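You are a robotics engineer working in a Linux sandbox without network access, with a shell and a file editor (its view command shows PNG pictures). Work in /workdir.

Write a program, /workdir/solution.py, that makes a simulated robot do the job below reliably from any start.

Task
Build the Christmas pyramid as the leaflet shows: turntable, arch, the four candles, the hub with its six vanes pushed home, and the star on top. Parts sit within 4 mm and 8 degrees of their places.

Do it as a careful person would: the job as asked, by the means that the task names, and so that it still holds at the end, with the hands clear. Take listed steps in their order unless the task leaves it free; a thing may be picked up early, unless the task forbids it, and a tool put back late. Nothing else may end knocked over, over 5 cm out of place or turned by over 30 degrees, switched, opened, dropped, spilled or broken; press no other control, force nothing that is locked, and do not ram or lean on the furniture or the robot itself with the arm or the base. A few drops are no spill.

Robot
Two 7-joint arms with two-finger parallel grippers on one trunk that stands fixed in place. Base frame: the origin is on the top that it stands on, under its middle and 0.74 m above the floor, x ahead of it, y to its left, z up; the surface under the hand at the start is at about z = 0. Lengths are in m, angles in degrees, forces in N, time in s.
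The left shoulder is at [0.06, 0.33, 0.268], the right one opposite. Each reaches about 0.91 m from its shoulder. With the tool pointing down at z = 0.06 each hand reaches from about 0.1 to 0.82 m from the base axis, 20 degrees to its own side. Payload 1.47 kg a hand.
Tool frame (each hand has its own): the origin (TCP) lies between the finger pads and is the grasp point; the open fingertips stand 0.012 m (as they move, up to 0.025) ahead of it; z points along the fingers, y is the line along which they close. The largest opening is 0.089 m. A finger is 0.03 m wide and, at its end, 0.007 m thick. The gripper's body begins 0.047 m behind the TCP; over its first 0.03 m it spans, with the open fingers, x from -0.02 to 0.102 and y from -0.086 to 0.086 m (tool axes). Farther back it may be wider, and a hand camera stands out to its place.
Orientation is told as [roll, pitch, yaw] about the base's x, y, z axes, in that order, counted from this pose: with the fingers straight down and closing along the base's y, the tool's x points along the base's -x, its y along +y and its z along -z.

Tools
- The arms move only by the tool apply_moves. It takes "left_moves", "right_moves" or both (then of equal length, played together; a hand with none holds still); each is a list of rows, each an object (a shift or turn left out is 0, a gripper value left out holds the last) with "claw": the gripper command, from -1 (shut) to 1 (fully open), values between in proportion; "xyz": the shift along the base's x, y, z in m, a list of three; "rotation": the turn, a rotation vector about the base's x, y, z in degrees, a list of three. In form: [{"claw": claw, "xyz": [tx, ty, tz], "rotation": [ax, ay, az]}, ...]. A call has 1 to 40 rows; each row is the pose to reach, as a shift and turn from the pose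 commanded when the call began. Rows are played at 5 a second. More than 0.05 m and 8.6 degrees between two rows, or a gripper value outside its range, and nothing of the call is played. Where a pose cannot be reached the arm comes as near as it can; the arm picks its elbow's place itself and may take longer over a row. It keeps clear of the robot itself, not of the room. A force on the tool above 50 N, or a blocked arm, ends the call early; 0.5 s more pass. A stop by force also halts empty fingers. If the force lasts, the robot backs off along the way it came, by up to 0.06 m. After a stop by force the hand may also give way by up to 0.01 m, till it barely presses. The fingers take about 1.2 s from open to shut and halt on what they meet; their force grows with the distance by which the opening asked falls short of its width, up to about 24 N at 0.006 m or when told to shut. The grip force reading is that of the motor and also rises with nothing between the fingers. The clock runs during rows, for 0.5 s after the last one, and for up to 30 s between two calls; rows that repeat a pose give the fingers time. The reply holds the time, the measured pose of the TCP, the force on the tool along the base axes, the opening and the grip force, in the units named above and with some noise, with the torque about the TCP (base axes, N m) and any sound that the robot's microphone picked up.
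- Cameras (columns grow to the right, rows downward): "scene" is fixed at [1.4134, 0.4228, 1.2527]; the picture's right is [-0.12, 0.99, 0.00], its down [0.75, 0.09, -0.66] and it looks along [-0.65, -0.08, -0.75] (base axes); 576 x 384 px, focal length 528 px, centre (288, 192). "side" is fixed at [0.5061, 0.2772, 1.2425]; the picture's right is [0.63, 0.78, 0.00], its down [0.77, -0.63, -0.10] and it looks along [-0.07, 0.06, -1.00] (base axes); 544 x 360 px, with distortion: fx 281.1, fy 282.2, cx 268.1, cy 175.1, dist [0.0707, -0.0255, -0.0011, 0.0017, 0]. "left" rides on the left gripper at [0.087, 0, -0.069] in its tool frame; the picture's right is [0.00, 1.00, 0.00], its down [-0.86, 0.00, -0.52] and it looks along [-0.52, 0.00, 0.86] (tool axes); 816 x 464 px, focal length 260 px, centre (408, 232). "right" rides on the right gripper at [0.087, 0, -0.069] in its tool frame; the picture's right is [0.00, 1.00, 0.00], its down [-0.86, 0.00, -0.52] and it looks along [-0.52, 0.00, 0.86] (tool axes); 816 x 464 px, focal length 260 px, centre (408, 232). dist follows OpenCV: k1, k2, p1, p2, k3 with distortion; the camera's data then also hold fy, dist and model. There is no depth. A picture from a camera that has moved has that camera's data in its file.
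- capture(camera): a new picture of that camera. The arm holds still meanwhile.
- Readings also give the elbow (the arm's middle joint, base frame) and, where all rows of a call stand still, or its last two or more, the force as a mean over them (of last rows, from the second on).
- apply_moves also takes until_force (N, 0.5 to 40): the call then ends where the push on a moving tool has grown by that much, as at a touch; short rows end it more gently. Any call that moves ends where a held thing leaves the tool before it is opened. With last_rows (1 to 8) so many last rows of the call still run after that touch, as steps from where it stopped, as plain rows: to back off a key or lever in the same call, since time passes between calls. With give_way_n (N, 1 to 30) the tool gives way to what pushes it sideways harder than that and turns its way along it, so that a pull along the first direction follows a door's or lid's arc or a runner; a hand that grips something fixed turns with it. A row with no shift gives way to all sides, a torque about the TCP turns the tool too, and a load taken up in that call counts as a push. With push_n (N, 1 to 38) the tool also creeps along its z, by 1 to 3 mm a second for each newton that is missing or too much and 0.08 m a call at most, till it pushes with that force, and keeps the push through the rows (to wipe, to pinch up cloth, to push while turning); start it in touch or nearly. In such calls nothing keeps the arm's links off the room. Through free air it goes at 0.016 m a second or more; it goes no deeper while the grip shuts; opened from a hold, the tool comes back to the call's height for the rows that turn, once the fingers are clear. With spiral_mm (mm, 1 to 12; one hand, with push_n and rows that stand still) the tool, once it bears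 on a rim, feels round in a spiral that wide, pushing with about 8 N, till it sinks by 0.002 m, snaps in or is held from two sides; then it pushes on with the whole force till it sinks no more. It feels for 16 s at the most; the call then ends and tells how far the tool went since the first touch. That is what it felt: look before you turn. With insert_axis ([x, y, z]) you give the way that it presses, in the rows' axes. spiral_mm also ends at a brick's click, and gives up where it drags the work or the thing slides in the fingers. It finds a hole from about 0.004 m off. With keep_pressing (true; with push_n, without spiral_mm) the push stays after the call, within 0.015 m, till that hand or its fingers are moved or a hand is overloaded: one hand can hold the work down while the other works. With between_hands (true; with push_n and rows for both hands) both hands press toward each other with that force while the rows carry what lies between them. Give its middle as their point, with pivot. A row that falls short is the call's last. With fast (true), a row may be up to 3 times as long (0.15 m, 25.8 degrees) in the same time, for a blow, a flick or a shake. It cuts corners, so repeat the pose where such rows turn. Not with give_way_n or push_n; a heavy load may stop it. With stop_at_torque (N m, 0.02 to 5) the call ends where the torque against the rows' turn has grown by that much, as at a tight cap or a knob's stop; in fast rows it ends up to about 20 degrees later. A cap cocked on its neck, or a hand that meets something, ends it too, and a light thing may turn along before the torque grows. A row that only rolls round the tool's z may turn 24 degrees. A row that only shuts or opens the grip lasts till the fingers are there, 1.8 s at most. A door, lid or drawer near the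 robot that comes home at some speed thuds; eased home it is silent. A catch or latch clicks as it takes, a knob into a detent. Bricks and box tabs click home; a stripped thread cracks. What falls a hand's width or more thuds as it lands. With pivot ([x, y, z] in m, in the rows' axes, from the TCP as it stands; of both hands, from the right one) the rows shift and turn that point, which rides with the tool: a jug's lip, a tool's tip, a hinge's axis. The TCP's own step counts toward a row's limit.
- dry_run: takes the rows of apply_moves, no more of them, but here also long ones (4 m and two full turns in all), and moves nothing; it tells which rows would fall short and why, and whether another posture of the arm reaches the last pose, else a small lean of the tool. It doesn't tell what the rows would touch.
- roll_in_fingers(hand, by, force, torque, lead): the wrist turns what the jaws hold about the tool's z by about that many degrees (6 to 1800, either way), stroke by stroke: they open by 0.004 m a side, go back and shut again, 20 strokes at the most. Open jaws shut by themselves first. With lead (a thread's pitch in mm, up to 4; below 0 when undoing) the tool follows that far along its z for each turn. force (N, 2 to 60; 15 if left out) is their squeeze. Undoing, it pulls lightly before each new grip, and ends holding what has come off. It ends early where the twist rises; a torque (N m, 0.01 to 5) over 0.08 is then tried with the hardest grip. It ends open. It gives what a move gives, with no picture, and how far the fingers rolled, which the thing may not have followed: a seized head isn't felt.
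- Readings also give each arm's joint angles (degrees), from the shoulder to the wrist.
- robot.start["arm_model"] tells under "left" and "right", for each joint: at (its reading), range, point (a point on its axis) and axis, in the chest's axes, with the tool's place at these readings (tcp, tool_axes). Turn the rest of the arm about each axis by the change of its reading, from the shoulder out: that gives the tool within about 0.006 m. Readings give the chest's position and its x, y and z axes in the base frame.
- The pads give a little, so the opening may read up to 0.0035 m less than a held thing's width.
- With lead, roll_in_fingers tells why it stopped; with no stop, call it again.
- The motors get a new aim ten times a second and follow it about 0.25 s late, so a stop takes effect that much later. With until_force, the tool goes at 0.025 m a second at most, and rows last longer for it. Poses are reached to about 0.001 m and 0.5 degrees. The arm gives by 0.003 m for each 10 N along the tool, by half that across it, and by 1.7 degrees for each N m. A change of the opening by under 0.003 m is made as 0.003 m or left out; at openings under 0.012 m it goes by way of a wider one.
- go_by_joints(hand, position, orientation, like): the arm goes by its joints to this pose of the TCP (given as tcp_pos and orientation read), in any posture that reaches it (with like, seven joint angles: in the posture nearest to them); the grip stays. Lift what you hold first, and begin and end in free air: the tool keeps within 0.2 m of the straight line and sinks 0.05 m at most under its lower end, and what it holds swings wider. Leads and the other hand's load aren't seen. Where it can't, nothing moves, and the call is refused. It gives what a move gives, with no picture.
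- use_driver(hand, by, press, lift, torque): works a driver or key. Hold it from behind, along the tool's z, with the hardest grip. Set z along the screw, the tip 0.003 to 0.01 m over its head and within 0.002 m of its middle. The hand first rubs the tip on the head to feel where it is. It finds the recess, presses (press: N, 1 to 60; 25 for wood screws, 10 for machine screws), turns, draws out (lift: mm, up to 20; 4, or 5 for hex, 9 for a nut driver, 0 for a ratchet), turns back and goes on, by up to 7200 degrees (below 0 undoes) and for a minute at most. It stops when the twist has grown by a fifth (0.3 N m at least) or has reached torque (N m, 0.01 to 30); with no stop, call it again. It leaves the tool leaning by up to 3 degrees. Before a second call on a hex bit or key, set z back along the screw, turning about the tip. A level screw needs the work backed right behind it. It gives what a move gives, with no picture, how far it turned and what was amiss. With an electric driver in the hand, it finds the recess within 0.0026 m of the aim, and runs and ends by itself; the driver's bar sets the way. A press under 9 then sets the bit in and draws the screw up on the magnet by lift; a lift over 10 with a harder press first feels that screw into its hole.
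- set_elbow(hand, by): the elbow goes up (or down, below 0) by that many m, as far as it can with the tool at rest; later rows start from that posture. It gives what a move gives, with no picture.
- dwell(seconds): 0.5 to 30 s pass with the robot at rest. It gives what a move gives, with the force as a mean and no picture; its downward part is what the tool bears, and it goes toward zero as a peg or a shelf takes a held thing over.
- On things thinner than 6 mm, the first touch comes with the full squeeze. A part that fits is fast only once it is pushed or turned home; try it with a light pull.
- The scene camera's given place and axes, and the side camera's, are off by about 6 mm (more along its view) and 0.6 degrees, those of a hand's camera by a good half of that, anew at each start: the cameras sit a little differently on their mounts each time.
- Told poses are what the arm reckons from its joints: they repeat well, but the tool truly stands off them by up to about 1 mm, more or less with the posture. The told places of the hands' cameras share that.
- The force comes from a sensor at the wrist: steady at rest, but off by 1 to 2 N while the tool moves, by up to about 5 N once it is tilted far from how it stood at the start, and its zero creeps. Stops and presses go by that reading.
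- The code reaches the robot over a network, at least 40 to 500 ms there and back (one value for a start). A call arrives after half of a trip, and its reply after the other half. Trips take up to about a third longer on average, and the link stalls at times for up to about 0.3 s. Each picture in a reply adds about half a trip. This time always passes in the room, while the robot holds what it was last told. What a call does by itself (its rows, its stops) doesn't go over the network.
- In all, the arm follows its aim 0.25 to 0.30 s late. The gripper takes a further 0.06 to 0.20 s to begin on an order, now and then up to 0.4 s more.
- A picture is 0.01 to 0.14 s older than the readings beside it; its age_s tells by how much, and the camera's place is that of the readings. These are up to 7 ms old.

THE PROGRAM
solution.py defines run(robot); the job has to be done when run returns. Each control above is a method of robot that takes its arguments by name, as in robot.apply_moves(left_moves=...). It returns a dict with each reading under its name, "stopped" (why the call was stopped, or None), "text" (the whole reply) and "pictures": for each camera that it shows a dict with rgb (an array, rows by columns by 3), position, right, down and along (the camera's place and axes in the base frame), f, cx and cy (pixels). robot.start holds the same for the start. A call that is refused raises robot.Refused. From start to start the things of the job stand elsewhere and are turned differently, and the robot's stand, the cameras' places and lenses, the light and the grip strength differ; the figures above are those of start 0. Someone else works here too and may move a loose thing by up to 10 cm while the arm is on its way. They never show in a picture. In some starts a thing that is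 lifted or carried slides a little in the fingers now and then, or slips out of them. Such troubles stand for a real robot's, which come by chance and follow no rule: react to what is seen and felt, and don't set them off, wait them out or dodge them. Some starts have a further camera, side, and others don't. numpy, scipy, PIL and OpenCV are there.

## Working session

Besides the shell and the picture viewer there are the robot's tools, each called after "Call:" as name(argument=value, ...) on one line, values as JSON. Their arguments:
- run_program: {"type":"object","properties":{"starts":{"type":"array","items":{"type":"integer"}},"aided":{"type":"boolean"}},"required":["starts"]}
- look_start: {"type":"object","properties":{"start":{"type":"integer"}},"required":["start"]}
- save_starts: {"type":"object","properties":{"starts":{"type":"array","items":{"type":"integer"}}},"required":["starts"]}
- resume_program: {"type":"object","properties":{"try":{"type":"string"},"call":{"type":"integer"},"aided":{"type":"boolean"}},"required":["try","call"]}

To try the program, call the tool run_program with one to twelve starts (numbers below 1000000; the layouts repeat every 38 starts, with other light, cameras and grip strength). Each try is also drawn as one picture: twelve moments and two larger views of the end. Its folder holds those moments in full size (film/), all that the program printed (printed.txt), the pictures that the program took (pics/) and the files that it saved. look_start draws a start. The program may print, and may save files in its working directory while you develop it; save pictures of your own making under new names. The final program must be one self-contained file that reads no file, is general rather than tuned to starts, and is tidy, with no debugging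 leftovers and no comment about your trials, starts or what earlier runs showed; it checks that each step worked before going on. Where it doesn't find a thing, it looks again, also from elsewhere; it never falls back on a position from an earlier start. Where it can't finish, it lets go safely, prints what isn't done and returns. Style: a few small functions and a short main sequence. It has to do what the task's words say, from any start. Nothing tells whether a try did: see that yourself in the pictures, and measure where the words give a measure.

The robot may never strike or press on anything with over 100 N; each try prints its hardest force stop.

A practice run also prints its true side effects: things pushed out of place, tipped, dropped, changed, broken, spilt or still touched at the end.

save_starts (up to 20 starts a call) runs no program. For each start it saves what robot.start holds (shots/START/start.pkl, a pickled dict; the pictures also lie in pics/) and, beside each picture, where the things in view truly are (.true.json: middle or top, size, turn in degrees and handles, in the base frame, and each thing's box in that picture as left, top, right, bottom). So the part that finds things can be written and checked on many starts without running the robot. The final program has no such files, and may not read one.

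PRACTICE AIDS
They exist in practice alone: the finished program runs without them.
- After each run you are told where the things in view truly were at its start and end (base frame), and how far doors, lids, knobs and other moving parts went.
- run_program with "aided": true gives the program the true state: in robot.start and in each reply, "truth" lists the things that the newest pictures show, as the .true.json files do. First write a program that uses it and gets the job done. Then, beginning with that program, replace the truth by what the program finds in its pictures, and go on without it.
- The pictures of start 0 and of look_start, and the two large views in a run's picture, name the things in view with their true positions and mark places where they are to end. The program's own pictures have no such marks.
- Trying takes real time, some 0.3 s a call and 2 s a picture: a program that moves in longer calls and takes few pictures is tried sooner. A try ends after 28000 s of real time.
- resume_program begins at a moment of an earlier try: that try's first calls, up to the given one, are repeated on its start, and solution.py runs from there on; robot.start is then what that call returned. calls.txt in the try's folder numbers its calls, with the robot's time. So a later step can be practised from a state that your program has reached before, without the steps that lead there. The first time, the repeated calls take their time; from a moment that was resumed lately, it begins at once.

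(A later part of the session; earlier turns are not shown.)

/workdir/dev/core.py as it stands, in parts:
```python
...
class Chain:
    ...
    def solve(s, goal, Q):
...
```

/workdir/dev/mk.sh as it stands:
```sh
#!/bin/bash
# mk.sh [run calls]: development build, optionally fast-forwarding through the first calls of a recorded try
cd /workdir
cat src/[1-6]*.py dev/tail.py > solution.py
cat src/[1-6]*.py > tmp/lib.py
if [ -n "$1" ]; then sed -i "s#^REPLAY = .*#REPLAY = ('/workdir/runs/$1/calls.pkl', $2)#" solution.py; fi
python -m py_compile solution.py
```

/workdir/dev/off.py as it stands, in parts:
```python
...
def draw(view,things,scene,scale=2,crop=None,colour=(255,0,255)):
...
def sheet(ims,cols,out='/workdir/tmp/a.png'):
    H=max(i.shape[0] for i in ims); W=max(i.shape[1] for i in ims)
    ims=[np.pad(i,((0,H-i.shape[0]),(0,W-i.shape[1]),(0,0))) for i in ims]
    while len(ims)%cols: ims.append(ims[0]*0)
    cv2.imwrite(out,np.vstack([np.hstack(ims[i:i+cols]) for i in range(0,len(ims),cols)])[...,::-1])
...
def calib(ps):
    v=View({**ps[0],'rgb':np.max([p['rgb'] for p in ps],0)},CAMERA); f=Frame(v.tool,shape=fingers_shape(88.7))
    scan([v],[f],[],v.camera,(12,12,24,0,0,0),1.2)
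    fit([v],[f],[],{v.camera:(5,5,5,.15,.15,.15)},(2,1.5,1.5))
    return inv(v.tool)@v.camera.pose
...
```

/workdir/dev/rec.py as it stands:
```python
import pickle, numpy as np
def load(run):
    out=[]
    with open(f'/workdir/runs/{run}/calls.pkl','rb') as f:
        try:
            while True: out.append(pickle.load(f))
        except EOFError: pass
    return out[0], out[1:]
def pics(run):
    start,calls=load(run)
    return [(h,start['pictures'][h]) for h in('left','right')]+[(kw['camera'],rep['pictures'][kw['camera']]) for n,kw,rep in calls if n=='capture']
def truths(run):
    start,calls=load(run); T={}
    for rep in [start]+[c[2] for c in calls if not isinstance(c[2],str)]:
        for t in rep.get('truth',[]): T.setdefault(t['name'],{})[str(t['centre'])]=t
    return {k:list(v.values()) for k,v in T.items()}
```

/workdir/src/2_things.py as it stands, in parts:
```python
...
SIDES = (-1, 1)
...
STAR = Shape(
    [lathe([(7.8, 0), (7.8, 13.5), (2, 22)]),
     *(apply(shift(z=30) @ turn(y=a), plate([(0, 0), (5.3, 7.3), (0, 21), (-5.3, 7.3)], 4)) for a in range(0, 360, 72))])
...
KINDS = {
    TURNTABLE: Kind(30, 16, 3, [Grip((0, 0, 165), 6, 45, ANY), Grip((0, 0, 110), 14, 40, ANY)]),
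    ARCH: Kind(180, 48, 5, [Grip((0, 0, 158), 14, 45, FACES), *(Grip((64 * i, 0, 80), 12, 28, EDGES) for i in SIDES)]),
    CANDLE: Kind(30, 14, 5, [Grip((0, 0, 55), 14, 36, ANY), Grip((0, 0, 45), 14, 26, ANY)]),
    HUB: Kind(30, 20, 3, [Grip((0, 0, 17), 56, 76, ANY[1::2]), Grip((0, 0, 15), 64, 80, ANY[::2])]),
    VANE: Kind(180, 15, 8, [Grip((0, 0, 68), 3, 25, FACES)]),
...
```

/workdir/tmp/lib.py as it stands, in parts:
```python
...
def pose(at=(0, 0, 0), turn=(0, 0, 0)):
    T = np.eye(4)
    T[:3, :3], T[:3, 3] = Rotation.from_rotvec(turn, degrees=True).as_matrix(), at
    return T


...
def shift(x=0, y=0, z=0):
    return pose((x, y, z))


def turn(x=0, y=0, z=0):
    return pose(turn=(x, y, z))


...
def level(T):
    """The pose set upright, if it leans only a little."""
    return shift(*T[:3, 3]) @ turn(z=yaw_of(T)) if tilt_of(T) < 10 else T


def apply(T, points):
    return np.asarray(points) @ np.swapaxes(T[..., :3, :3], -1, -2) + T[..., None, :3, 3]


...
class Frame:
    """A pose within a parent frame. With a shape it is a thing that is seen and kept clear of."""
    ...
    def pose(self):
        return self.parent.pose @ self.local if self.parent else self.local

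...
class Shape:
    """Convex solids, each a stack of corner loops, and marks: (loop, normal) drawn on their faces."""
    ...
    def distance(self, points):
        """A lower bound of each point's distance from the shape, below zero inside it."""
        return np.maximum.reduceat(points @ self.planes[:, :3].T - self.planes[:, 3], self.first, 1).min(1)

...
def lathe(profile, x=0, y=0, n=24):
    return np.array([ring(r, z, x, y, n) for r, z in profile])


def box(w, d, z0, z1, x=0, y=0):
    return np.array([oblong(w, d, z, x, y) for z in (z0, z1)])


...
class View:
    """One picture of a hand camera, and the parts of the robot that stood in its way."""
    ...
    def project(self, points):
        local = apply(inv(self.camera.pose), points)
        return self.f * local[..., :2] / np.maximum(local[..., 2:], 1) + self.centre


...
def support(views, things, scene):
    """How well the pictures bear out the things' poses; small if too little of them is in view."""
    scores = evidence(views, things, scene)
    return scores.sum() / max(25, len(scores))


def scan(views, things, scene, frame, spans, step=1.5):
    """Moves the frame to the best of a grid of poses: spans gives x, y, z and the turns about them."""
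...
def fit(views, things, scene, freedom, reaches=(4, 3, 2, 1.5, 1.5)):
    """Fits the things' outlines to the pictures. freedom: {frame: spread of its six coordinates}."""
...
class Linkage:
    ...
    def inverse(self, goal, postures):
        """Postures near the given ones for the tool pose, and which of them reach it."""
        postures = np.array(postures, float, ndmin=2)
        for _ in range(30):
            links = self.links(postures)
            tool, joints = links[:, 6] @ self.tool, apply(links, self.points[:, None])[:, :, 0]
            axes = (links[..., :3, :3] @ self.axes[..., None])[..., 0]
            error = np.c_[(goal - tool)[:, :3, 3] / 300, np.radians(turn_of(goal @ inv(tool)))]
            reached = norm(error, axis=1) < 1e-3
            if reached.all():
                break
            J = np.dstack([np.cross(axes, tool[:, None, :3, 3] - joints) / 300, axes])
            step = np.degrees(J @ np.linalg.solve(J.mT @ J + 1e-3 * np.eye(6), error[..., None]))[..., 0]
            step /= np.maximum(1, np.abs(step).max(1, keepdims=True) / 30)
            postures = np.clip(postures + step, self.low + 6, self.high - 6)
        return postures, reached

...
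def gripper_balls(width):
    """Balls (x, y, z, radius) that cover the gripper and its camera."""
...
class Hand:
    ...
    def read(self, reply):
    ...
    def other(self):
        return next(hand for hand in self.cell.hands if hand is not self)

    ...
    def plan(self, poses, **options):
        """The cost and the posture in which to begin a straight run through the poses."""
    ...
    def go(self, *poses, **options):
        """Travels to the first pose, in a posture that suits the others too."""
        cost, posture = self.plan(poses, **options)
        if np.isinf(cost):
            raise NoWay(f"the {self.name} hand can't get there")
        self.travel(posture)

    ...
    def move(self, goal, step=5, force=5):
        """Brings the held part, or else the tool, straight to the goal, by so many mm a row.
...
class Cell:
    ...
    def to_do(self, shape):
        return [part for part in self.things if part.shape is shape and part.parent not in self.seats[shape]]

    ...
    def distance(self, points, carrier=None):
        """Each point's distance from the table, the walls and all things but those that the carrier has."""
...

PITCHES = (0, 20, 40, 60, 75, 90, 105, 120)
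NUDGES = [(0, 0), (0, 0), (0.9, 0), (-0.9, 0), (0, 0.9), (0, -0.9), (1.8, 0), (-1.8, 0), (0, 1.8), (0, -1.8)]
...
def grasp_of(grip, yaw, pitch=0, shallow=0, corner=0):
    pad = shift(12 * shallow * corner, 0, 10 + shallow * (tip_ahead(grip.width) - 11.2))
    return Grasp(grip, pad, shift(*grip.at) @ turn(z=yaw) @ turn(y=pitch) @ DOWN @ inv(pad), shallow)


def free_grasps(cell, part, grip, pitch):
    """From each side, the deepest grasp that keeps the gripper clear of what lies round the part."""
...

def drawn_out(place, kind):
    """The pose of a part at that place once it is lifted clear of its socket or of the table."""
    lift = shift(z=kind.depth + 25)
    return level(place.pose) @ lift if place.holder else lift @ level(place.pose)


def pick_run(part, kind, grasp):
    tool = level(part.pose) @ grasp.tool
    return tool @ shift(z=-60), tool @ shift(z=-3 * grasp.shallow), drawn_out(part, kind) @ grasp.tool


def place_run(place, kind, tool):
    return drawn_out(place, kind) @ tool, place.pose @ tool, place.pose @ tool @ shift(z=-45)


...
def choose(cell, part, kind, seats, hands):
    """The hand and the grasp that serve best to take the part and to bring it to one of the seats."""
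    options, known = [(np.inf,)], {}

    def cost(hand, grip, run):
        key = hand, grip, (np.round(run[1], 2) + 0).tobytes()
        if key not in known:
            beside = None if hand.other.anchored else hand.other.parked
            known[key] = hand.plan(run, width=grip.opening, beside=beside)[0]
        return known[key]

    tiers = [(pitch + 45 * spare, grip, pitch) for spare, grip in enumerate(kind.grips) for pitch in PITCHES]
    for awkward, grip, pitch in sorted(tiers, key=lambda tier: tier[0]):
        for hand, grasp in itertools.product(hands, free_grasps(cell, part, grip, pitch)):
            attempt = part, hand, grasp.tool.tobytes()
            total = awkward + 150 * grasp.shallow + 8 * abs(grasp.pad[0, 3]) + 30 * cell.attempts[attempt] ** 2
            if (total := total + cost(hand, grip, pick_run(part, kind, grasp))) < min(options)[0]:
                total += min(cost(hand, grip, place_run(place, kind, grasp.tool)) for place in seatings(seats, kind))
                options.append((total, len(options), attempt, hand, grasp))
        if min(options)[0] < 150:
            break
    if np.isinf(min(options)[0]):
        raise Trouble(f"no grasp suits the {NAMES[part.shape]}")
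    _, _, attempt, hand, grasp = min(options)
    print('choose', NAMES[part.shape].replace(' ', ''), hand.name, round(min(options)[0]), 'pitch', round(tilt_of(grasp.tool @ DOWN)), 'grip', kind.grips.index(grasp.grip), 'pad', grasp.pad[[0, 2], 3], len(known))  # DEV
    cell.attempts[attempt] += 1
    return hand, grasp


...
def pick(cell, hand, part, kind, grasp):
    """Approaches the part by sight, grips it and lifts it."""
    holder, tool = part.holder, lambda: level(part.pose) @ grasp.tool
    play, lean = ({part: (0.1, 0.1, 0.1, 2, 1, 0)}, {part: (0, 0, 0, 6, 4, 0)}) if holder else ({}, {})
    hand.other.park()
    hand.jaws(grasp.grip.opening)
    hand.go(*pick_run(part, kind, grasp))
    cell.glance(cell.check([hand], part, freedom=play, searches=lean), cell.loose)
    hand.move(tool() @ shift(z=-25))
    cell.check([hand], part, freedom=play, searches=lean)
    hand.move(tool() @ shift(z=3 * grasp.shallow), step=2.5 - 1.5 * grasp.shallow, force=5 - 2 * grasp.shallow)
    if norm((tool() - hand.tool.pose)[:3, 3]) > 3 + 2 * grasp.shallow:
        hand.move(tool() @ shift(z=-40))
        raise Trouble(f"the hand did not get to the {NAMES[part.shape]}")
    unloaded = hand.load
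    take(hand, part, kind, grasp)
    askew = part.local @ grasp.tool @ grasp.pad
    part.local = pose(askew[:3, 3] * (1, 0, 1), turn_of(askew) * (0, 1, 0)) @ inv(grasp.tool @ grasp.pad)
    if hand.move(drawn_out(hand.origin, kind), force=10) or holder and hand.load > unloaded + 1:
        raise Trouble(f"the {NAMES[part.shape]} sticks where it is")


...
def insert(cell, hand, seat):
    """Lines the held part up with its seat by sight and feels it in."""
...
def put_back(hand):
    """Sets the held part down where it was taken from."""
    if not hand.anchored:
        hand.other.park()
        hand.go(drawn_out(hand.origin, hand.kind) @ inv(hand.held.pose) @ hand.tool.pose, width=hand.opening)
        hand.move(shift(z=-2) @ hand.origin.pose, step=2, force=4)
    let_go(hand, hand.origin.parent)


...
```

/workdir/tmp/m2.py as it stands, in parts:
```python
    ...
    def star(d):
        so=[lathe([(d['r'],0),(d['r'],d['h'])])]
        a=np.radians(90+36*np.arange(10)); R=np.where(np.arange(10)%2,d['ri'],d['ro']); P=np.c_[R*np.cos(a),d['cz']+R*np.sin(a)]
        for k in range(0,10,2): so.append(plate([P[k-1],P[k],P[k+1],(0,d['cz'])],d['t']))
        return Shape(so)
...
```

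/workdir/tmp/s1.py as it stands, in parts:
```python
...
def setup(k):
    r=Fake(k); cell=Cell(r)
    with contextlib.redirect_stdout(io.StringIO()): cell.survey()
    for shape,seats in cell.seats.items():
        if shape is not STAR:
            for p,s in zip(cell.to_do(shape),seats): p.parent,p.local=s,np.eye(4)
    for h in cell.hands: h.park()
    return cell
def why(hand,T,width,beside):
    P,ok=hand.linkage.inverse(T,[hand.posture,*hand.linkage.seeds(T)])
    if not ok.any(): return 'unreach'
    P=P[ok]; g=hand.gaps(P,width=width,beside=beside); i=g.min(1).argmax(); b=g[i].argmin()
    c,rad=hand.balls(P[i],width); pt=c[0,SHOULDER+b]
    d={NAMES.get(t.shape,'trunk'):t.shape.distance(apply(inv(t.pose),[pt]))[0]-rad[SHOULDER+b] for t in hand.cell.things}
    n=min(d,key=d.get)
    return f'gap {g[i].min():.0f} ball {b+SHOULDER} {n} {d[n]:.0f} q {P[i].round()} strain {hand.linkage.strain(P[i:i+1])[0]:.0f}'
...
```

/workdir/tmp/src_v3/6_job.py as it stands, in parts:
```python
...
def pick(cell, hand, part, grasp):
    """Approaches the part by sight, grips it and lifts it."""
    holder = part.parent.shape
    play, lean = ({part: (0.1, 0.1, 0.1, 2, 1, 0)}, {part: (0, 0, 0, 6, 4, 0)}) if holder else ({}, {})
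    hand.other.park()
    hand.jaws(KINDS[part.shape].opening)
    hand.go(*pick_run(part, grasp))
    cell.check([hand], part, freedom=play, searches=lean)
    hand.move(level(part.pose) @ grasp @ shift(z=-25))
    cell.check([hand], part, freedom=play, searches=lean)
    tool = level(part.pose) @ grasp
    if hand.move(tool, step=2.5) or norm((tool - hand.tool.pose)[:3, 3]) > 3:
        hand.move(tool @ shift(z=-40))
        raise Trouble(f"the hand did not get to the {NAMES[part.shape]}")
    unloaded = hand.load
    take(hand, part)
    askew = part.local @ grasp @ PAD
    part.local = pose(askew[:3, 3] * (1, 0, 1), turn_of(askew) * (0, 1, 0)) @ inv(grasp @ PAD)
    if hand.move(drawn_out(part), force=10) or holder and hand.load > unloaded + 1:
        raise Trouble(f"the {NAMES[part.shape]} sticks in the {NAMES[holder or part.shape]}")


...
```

```bash
cd /workdir && cat > tmp/s2.py <<'E'
import sys; sys.path.insert(0,'/workdir/tmp')
from s1 import *
for k,s in ((31,69),(24,24)):
    cell=setup(k); star=cell.to_do(STAR)[0]; L=open(f'/workdir/runs/027_start{s}/log.txt').read().strip().split('\n'); i=0
    for gi,grip in enumerate(KINDS[STAR].grips):
        for yaw in grip.yaws:
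            for pitch in (0,20,-20):
                T=star.pose@grasp_of(grip,yaw,pitch).tool; b=gripper_balls(30); c=apply(T,b[:,:3])
                ax=np.array([60,330]) if k==31 else np.zeros(2)
                d=norm(c[:,:2]-ax,axis=1)-b[:,3]; cam=np.arange(len(b))<5; cam[:2]=False
                ok=['ok ' if ('every row' in l or 'another posture' in l) else 'NO ' for l in L[i:i+2]]; i+=2
                leaf=(cell.things[2].shape.distance(apply(inv(cell.things[2].pose),c))-b[:,3]).min()
                j=np.where(~cam,d,999).argmin()
                print(k,gi,yaw,pitch,ok,f'grip {d[j]:.0f} z{c[j,2]:.0f} cam {d[cam].min():.0f} z{c[cam][d[cam].argmin(),2]:.0f} leaflet {leaf:.0f}', why(cell.left,T,30,cell.right.parked))
E
OMP_NUM_THREADS=1 python tmp/s2.py | cut -c1-200; python - <<'E'
import sys; sys.path.insert(0,'/workdir/dev')
from rec import *
import cv2
s,c=load('024_start214')
ims=[rep['pictures'][kw['camera']]['rgb'] for n,kw,rep in c if n=='capture' and not isinstance(rep,str)]
cv2.imwrite('/workdir/tmp/a.png',np.vstack([np.hstack([ims[3],ims[4]]),np.hstack([ims[7],ims[8]])])[...,::-1])
E
```

```text
31 0 0 0 ['NO ', 'NO '] grip 68 z114 cam 95 z124 leaflet 42 unreach
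31 0 0 20 ['ok ', 'NO '] grip 85 z110 cam 92 z149 leaflet -1 unreach
31 0 0 -20 ['NO ', 'NO '] grip 56 z110 cam 102 z90 leaflet 79 unreach
31 0 180 0 ['NO ', 'NO '] grip 68 z114 cam 146 z186 leaflet -7 unreach
31 0 180 20 ['NO ', 'NO '] grip 56 z110 cam 115 z197 leaflet 24 gap -29 ball 42 trunk -29 q [ 37. -11.  22. 171. 153. -31. -37.] strain 96
31 0 180 -20 ['ok ', 'NO '] grip 85 z110 cam 178 z90 leaflet -9 unreach
31 1 90 0 ['ok ', 'NO '] grip 75 z146 cam 165 z178 leaflet 34 unreach
31 1 90 20 ['NO ', 'NO '] grip 43 z168 cam 117 z189 leaflet 39 unreach
31 1 90 -20 ['ok ', 'ok '] grip 105 z31 cam 207 z82 leaflet 29 gap -5 ball 36 star -5 q [ -46. -102.   87.  171.   69.  110.  -72.] strain 138
31 1 270 0 ['NO ', 'NO '] grip 85 z146 cam 41 z116 leaflet 34 unreach
31 1 270 20 ['NO ', 'NO '] grip 105 z31 cam 61 z141 leaflet 29 gap -5 ball 37 star -5 q [-43. -84.  82. 173.  63.  93. 114.] strain 104
31 1 270 -20 ['NO ', 'NO '] grip 43 z168 cam 34 z82 leaflet 39 unreach
24 0 0 0 ['ok ', 'ok '] grip 43 z154 cam 37 z124 leaflet 657 gap -17 ball 19 trunk -17 q [ 91. -20.  -0. 171.  -0.  30.   2.] strain 44
24 0 0 20 ['ok ', 'ok '] grip 64 z39 cam 36 z149 leaflet 622 unreach
24 0 0 -20 ['NO ', 'NO '] grip 13 z176 cam 46 z90 leaflet 677 gap -30 ball 47 trunk -30 q [ 84.  -4.   6. 153.   1.  51.   0.] strain 3
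24 0 180 0 ['ok ', 'ok '] grip 43 z154 cam 122 z186 leaflet 617 gap -8 ball 46 trunk -8 q [ 157.  -68.  -79.  164.  -73.   72. -128.] strain 100
24 0 180 20 ['ok ', 'ok '] grip 13 z176 cam 77 z197 leaflet 643 gap -30 ball 46 trunk -30 q [ 19. -13.  73. 152.  15.  53. 169.] strain 96
24 0 180 -20 ['ok ', 'ok '] grip 64 z39 cam 162 z90 leaflet 599 gap 7 ball 38 star 7 q [132. -14. -18. 168. 119. -14.  83.] strain 69
24 1 90 0 ['ok ', 'ok '] grip 40 z106 cam 117 z178 leaflet 632 gap -13 ball 47 trunk -13 q [117. -20. -33. 170. -23.  29. 107.] strain 64
24 1 90 20 ['NO ', 'NO '] grip 19 z102 cam 77 z189 leaflet 652 gap -33 ball 47 trunk -33 q [ 74. -15.  31. 167. -21.  33. 123.] strain 53
24 1 90 -20 ['ok ', 'ok '] grip 62 z81 cam 156 z82 leaflet 618 gap -5 ball 37 star -5 q [ 87. -14.  -8. 167.  33.  35.  52.] strain 44
24 1 270 0 ['ok ', 'ok '] grip 40 z106 cam 50 z116 leaflet 650 gap -13 ball 46 trunk -13 q [  41.  -30.   61.  168.   46.   37. -120.] strain 76
24 1 270 20 ['ok ', 'ok '] grip 62 z81 cam 45 z141 leaflet 631 gap -6 ball 19 trunk -6 q [   7.  -44.   75.  162.   71.   68. -155.] strain 85
24 1 270 -20 ['NO ', 'NO '] grip 19 z102 cam 61 z82 leaflet 665 gap -33 ball 46 trunk -33 q [ 91. -13.  12. 166. -30.  35. -51.] strain 43
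```

View /workdir/tmp/a.png

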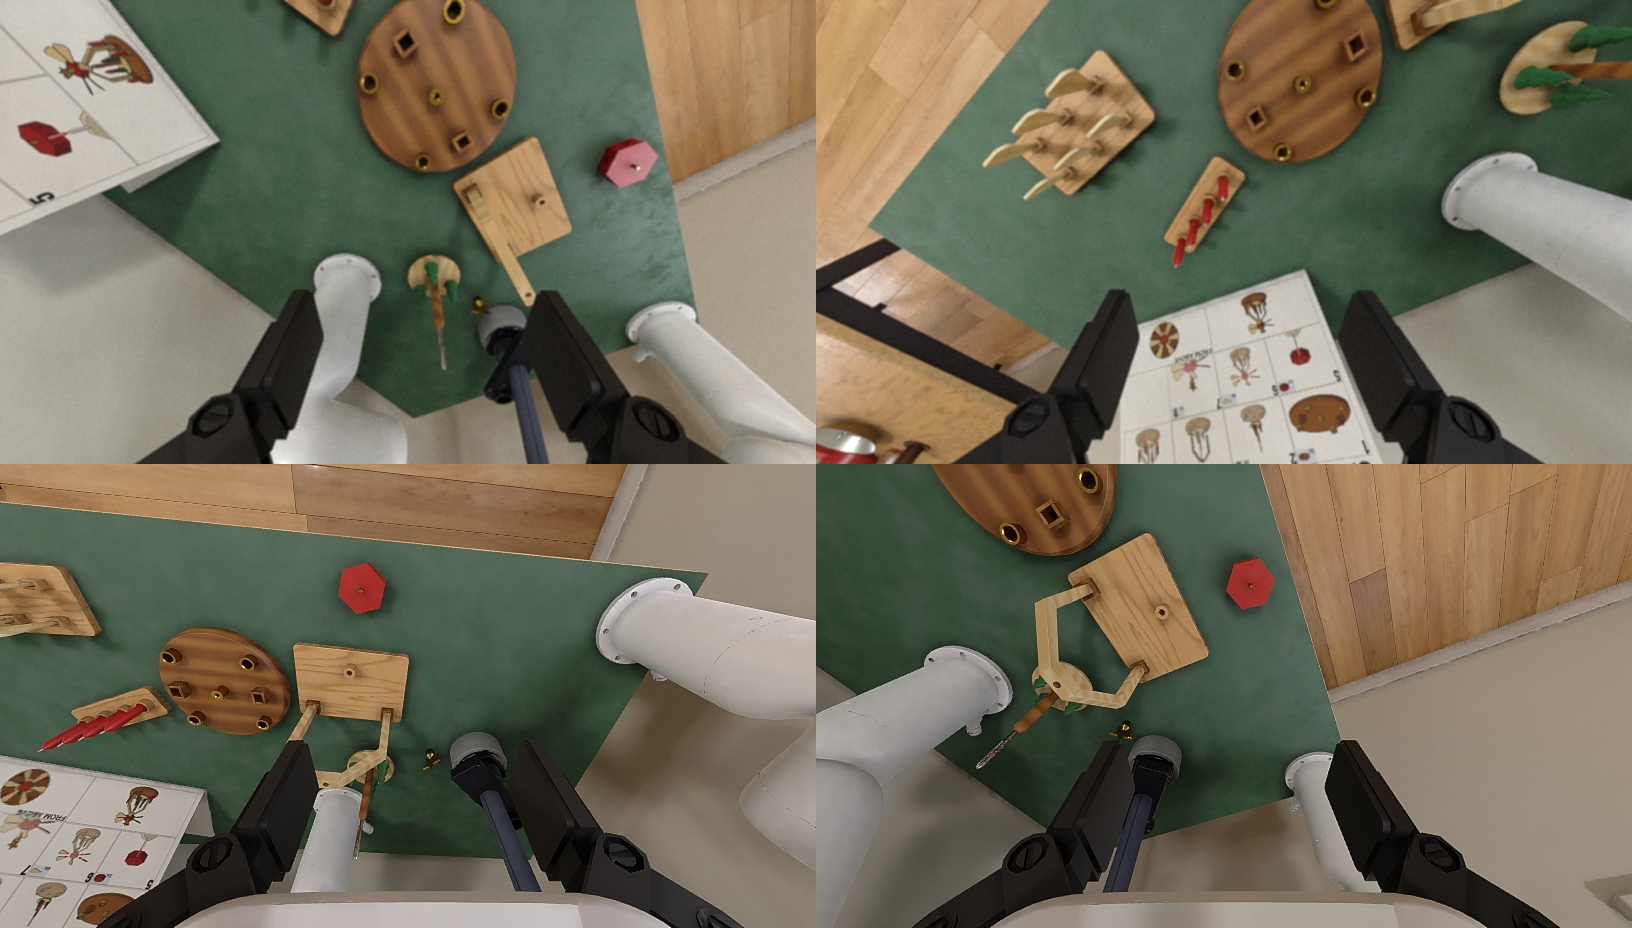

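```bash
cd /workdir && sed -n 30,50p dev/off.py; cat > tmp/s3.py <<'E'
import sys; sys.path.insert(0,'/workdir/dev')
from off import *
s,c=load('024_start214')
ps=[(kw['camera'],rep['pictures'][kw['camera']]) for n,kw,rep in c if n=='capture' and not isinstance(rep,str)]
M={h:calib([p for g,p in ps[:9] if g==h]) for h in('left','right')}
V=[View(p,M[h]) for h,p in ps]
T=Frame(shape=eval(sys.argv[1]))
ims=[]
for i,v in enumerate(V[:16]):
    q=v.project([(0,0,60)])[0]
    if (q>30).all() and (q<v.size-30).all(): ims.append(draw(v,[T],[],3,(q[0]-80,q[1]-70,q[0]+80,q[1]+110))); print(i,v.camera.pose[:3,3])
sheet(ims[:6],3)
E
OMP_NUM_THREADS=1 python tmp/s3.py "Shape([lathe([(42,0),(42,50)]),box(90,50,60,130,-25,0),box(20,40,130,700,-40,0)])"
```

```text
    scan([v],[f],[],v.camera,(12,12,24,0,0,0),1.2)
    fit([v],[f],[],{v.camera:(5,5,5,.15,.15,.15)},(2,1.5,1.5))
    return inv(v.tool)@v.camera.pose
def views_of(run):
    P=pics(run); M={hand:calib([p for h,p in P if h==hand]) for hand in('left','right')}
    tl=lambda p:View(p,CAMERA).tool
    return [View(p,M[h],[Frame(tl(p),shape=fingers_shape(88.7)),Frame(tl(p),shape=gripper_shape(88.7))]) for h,p in P],[h for h,p in P]
2 [489.05 427.03 384.14]
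3 [414.39 271.04 382.97]
6 [416.61 -43.63 391.25]
7 [ 366.36 -132.91  391.65]
8 [399.73   2.63 390.64]
12 [415.26 271.04 383.98]
13 [399.74   2.04 390.54]
14 [ 367.35 -132.31  391.06]
15 [417.31 -43.44 391.45]
```

View /workdir/tmp/a.png

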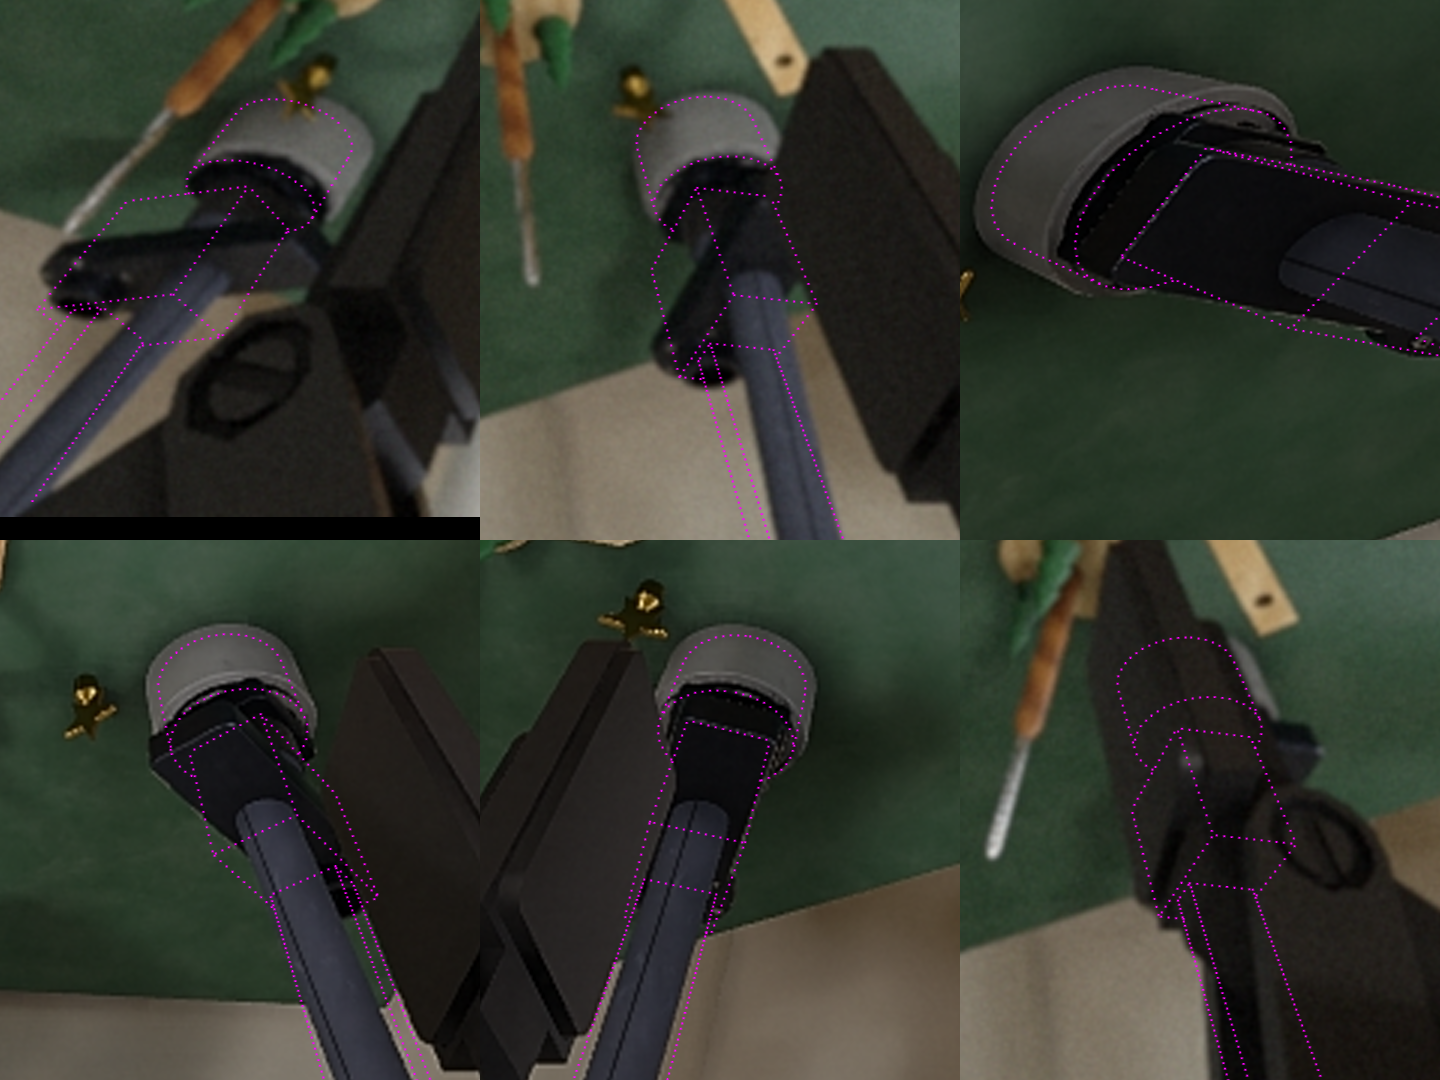

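```bash
cd /workdir && cat > tmp/s4.py <<'E'
exec(open('/workdir/tmp/s3.py').read().split("T=Frame")[0])
for r in (14,16,18,20):
    T=Frame(shape=Shape([lathe([(r,190),(r,330)])]))
    W=[V[i] for i in (2,3,6,7,8)]
    scan(W,[T],[],T,(20,20,0,0,0,0)); fit(W,[T],[],{T:(3,3,.01,.01,.01,.01)}); print(r,T.pose[:3,3],support(W,[T],[]))
T=Frame(shape=Shape([lathe([(51,0),(51,50)],n=12),lathe([(46,50),(46,85)],n=12),apply(turn(z=-25),box(150,62,85,135,-35)),lathe([(19,135),(19,900)],n=12)]))
ims=[]
for i in (2,3,6,7,8,13):
    v=V[i]; q=v.project([(0,0,60)])[0]; ims.append(draw(v,[T],[],2.5,(q[0]-80,q[1]-50,q[0]+80,q[1]+100)))
sheet(ims,3)
E
OMP_NUM_THREADS=1 python tmp/s4.py
```

```text
14 [-24.64  -1.5   -0.  ] 0.3667906648291043
16 [-24.85  -0.25  -0.  ] 0.4096076077418266
18 [-21.71  -2.06  -0.  ] 0.2466595851125041
20 [ 10.64 -16.85  -0.  ] 0.20051707623537787
```

View /workdir/tmp/a.png

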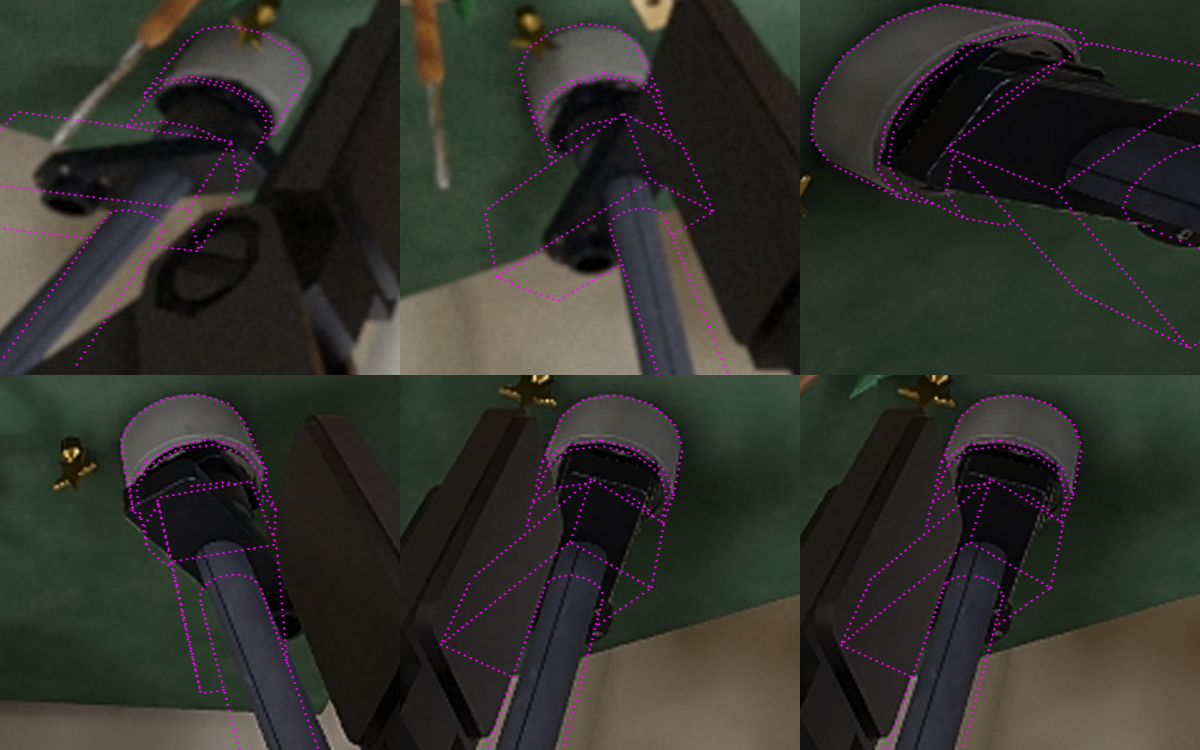

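```bash
cd /workdir && cat > dev/ed.py <<'E'
def sub(f,a,b):
    f='/workdir/src/'+{1:'1_geometry',2:'2_things',3:'3_sight',4:'4_motion',5:'5_cell',6:'6_job'}[f]+'.py'
    s=open(f).read(); assert s.count(a)==1,(f,a,s.count(a)); open(f,'w').write(s.replace(a,b))
E
python - <<'E'
import sys; sys.path.insert(0,'/workdir/dev')
from ed import sub
sub(2,'''    [lathe([(53, 0), (53, 140)], n=12), lathe([(27, 140), (27, 900)], n=12),
     *(lathe([(r, 0), (r, top)], 60, 330 * i, n=12) for i in SIDES for r, top in ((92, 115), (66, 300)))])''',
'''    [lathe([(53, 0), (53, 55)], n=12), box(170, 64, 55, 110, -43), lathe([(24, 110), (24, 900)], -25, n=12),
     *(lathe([(r, 0), (r, top)], 60, 330 * i, n=12) for i in SIDES for r, top in ((80, 130), (66, 300)))])''')
sub(1,'''        planes = np.dstack([faces, (faces * on).sum(2)]).reshape(-1, 4)
''','''        normals = np.vstack([faces.reshape(-1, 3), np.eye(3), -np.eye(3)])
        planes = np.c_[normals, (loops @ normals.T).max((0, 1))]
''')
E
dev/mk.sh; sed -i 's/^T=Frame(shape=Shape(\[lathe(\[(51.*/T=Frame(shape=TRUNK)/; s/^for r in (14,16,18,20)/for r in ()/' tmp/s4.py; OMP_NUM_THREADS=1 python tmp/s4.py;  (OMP_NUM_THREADS=1 python dev/fake.py 24 & OMP_NUM_THREADS=1 python dev/fake.py 31; wait)
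```

```text
24 34s sim 625 n 298 tuL72 arR57 caL50 caL62 caL51 caL98 huL42 vaL109 vaL95 vaL89 vaL106 vaL90 vaL81 stL142 W 227 []  
31 45s sim 558 n 262 tuR16 arR38 caL52 caL46 caL63 caL79 huL42 vaL137 vaL117 vaL112 vaL148/20 vaL110 vaL100 stL264/20* stL294/20* stL384/20* stL534/20* stL744/20* stL1014/20* stL1344/20* stL1734/20* stL2184/20* stL2694/20* stL3264/20* stL3894/20* stL4584/20* stL5334/20* stL6144/20* stL7014/20* W 221 ['Trying again, as the left arm finds no way.', 'Not done, as too many things went wrong. Not in place: star.']  
```

View /workdir/tmp/a.png

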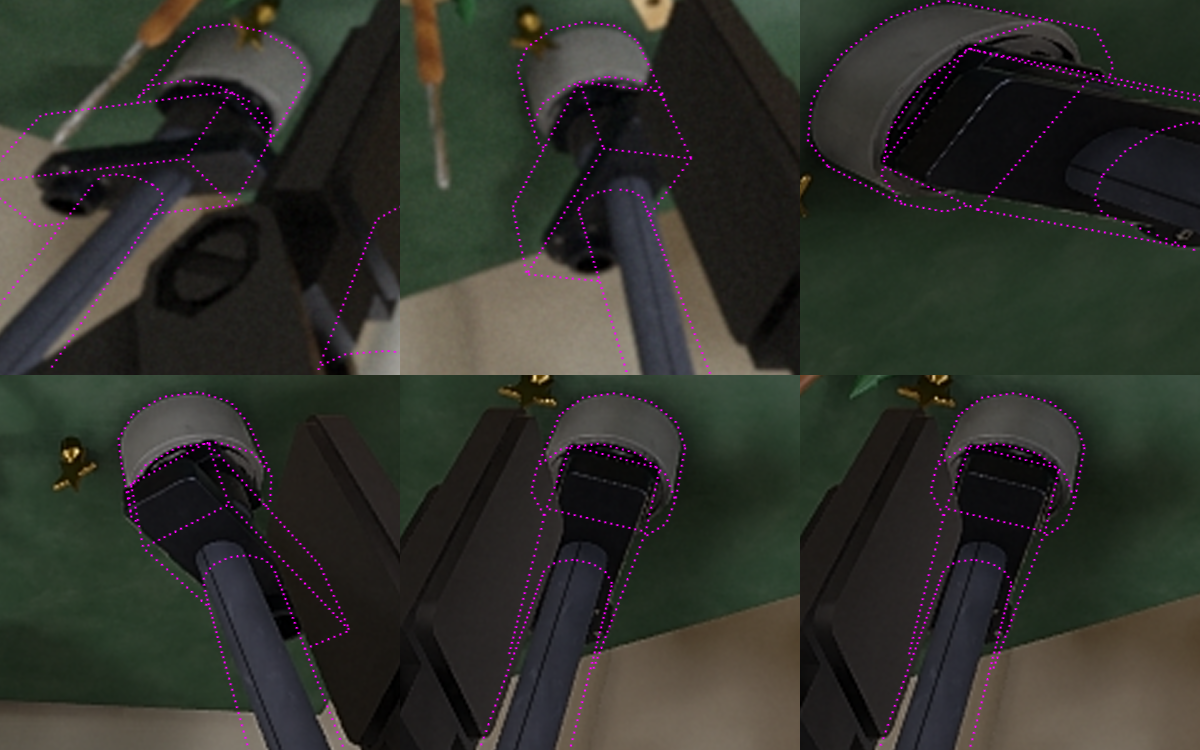

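```bash
cd /workdir && cat > tmp/s5.py <<'E'
import sys; sys.path.insert(0,'/workdir/tmp')
from s1 import *
cell=setup(31); star=cell.to_do(STAR)[0]; kind=KINDS[STAR]
for gi,grip in enumerate(kind.grips):
    for pitch in (0,10,20,30):
        for g in free_grasps(cell,star,grip,pitch):
            for hand in cell.hands:
                run=pick_run(star,kind,g)
                c,q=hand.plan(run,width=grip.opening,beside=hand.other.parked)
                print(gi,pitch,'z',(star.pose@g.tool)[:3,2].round(1),'x',(star.pose@g.tool)[:2,0].round(1),g.shallow,hand.name,round(min(9999,c)),q if c<9999 else [why(hand,T,grip.opening,hand.other.parked)[:60] for T in run[:2]])
E
OMP_NUM_THREADS=1 python tmp/s5.py | cut -c1-220
```

```text
0 10 z [-0.1 -0.2 -1. ] x [-0.5 -0.9] 0.7 left 9999 ['gap -146 ball 5 trunk 155 q [  44. -110.  -59.  174.  -51.  ', 'unreach']
0 10 z [-0.1 -0.2 -1. ] x [-0.5 -0.9] 0.7 right 9999 ['unreach', 'gap -60 ball 13 trunk -8 q [  62.   77.   59.   34.  -52.   ']
0 20 z [-0.2 -0.3 -0.9] x [-0.5 -0.8] 0.4 left 9999 ['gap 4 ball 49 leaflet 4 q [ -52.  -60.   31.  173.   33.   8', 'unreach']
0 20 z [-0.2 -0.3 -0.9] x [-0.5 -0.8] 0.4 right 9999 ['unreach', 'unreach']
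1 0 z [-0.  0. -1.] x [ 0.9 -0.5] 0.4 left 9999 ['unreach', 'unreach']
1 0 z [-0.  0. -1.] x [ 0.9 -0.5] 0.4 right 9999 ['gap -36 ball 16 trunk 23 q [ 41.  79.  88.  66. -79.  93. 13', 'gap -60 ball 13 trunk 29 q [ 40.  81.  82.  68. -79.  86. 13']
1 10 z [-0.2  0.1 -1. ] x [ 0.9 -0.5] 0 left 9999 ['gap -2 ball 12 trunk -2 q [ -48. -105.   63.  173.   55.  11', 'unreach']
1 10 z [-0.2  0.1 -1. ] x [ 0.9 -0.5] 0 right 9999 ['gap -11 ball 16 trunk 57 q [ 33.  83.  92.  72. -77.  87. 13', 'gap -28 ball 13 trunk 63 q [ 34.  85.  86.  73. -77.  80. 13']
1 20 z [-0.3  0.2 -0.9] x [ 0.8 -0.5] 0 left 9999 ['gap -7 ball 21 hub 64 q [-27. -54.  48. 170.  28.  76. -43.]', 'gap 2 ball 8 trunk 2 q [ -46. -102.   87.  171.   69.  110. ']
1 20 z [-0.3  0.2 -0.9] x [ 0.8 -0.5] 0 right 9999 ['gap -7 ball 21 hub 64 q [ 43.  49.  40.  82. -11.  54. 107.]', 'gap 4 ball 28 star 4 q [ 28.  91.  90.  77. -76.  75. 133.] ']
1 30 z [-0.4  0.3 -0.9] x [ 0.7 -0.4] 0 left 9999 ['gap -16 ball 16 hub 30 q [-49. -60.  72. 160.  37.  85. -53.', 'gap -12 ball 15 hub 27 q [-49. -58.  82. 167.  46.  76. -54.']
1 30 z [-0.4  0.3 -0.9] x [ 0.7 -0.4] 0 right 9999 ['gap -16 ball 16 hub 30 q [ 93.  49. -38.  81.  63.  71.  66.', 'gap -12 ball 15 hub 28 q [46. 53. 34. 84.  5. 44. 94.] strai']
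1 30 z [-0.4  0.3 -0.9] x [-0.8  0.4] 0.4 left 9999 ['gap -11 ball 49 hub 60 q [-26. -34.  46. 162.  14.  73. 151.', 'gap -11 ball 16 hub 60 q [  63.  -32.  -55.  169.  -34.   68']
1 30 z [-0.4  0.3 -0.9] x [-0.8  0.4] 0.4 right 9999 ['gap -11 ball 49 hub 60 q [ 21.  76.  79.  82. -49.  63. -58.', 'gap -11 ball 16 hub 60 q [ 49.  51.  29.  84.  11.  45. -89.']
```

```bash
cd /workdir && python - <<'E'
import sys; sys.path.insert(0,'/workdir/dev')
from ed import sub
sub(6,'PITCHES = (0, 20, 40, 60, 75, 90, 105, 120)','PITCHES = range(0, 121, 10)')
sub(6,'''def drawn_out(place, kind):
    """The pose of a part at that place once it is lifted clear of its socket or of the table."""
    lift = shift(z=kind.depth + 25)
    return level(place.pose) @ lift if place.holder else lift @ level(place.pose)


def pick_run(part, kind, grasp):
    tool = level(part.pose) @ grasp.tool
    return tool @ shift(z=-60), tool @ shift(z=-3 * grasp.shallow), drawn_out(part, kind) @ grasp.tool


def place_run(place, kind, tool):
    return drawn_out(place, kind) @ tool, place.pose @ tool, place.pose @ tool @ shift(z=-45)
''','''def raised(place, height):
    """The pose of a part at that place once it is drawn so far out of its socket, or off the table."""
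    return level(place.pose) @ shift(z=height) if place.holder else shift(z=height) @ level(place.pose)


def pick_run(part, grasp):
    return [raised(part, height) @ grasp.tool for height in (60, 30, 3 * grasp.shallow)]


def place_run(place, kind, tool):
    return raised(place, kind.depth + 25) @ tool, place.pose @ tool, place.pose @ tool @ shift(z=-45)
''')
sub(6,'cost(hand, grip, pick_run(part, kind, grasp))','cost(hand, grip, pick_run(part, grasp))')
sub(6,'''    holder, tool = part.holder, lambda: level(part.pose) @ grasp.tool
''','''    holder, tool = part.holder, lambda height: raised(part, height) @ grasp.tool
''')
sub(6,'hand.go(*pick_run(part, kind, grasp))','hand.go(*pick_run(part, grasp))')
sub(6,'hand.move(tool() @ shift(z=-25))','hand.move(tool(25))')
sub(6,'hand.move(tool() @ shift(z=3 * grasp.shallow),','hand.move(tool(-3 * grasp.shallow),')
sub(6,'norm((tool() - hand.tool.pose)','norm((tool(0) - hand.tool.pose)')
sub(6,'hand.move(tool() @ shift(z=-40))','hand.move(tool(40))')
sub(6,'hand.move(drawn_out(hand.origin, kind), force=10)','hand.move(raised(hand.origin, kind.depth + 25), force=10)')
sub(6,'''        hand.go(drawn_out(hand.origin, hand.kind) @ inv(hand.held.pose) @ hand.tool.pose, width=hand.opening)
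        hand.move(shift(z=-2) @ hand.origin.pose, step=2, force=4)''','''        hand.go(raised(hand.origin, hand.kind.depth + 25) @ inv(hand.held.pose) @ hand.tool.pose, width=hand.opening)
        hand.move(raised(hand.origin, -2), step=2, force=4)''')
sub(4,'''            J = np.dstack([np.cross(axes, tool[:, None, :3, 3] - joints) / 300, axes])
            step = np.degrees(J @ np.linalg.solve(J.mT @ J + 1e-3 * np.eye(6), error[..., None]))[..., 0]
            step /= np.maximum(1, np.abs(step).max(1, keepdims=True) / 30)
            postures = np.clip(postures + step, self.low + 6, self.high - 6)
''','''            J = np.dstack([np.cross(axes, tool[:, None, :3, 3] - joints) / 300, axes]) * np.where(barred, 0.1, 1)
            step = np.degrees(J @ np.linalg.solve(J.mT @ J + 1e-3 * np.eye(6), error[..., None]))[..., 0]
            wanted = postures + step / np.maximum(1, np.abs(step).max(1, keepdims=True) / 30)
            postures = wanted.clip(self.low + 6, self.high - 6)
            barred = (postures != wanted)[..., None]
''')
sub(4,'''        postures = np.array(postures, float, ndmin=2)
''','''        postures, barred = np.array(postures, float, ndmin=2), False
''')
E
dev/mk.sh; (OMP_NUM_THREADS=1 python dev/fake.py 24 0 & OMP_NUM_THREADS=1 python dev/fake.py 31 35; wait)
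```

```text
31 31s sim 613 n 285 tuR18 arR43 caL57 caL51 caL68 caL83 huL47 vaL146 vaL126 vaL120 vaL148/10 vaL119 vaL108 stL283/20* W 221 []  
24 34s sim 627 n 298 tuL76 arR63 caL55 caL67 caL56 caL103 huL47 vaL117 vaL103 vaL97 vaL114 vaL98 vaL89 stL150 W 227 []  
35 30s sim 618 n 289 tuR19 arL98 caL58 caL51 caL67 caL93 huL67 vaL148 vaL109 vaL99 vaL139/20 vaL112 vaL91 stL50 W 203 []  
0 29s sim 608 n 283 tuR19 arL98 caL59 caL55 caL64 caL86 huL47 vaL129 vaL115 vaL106 vaL147 vaL111 vaL100 stL53 W 203 []  
```

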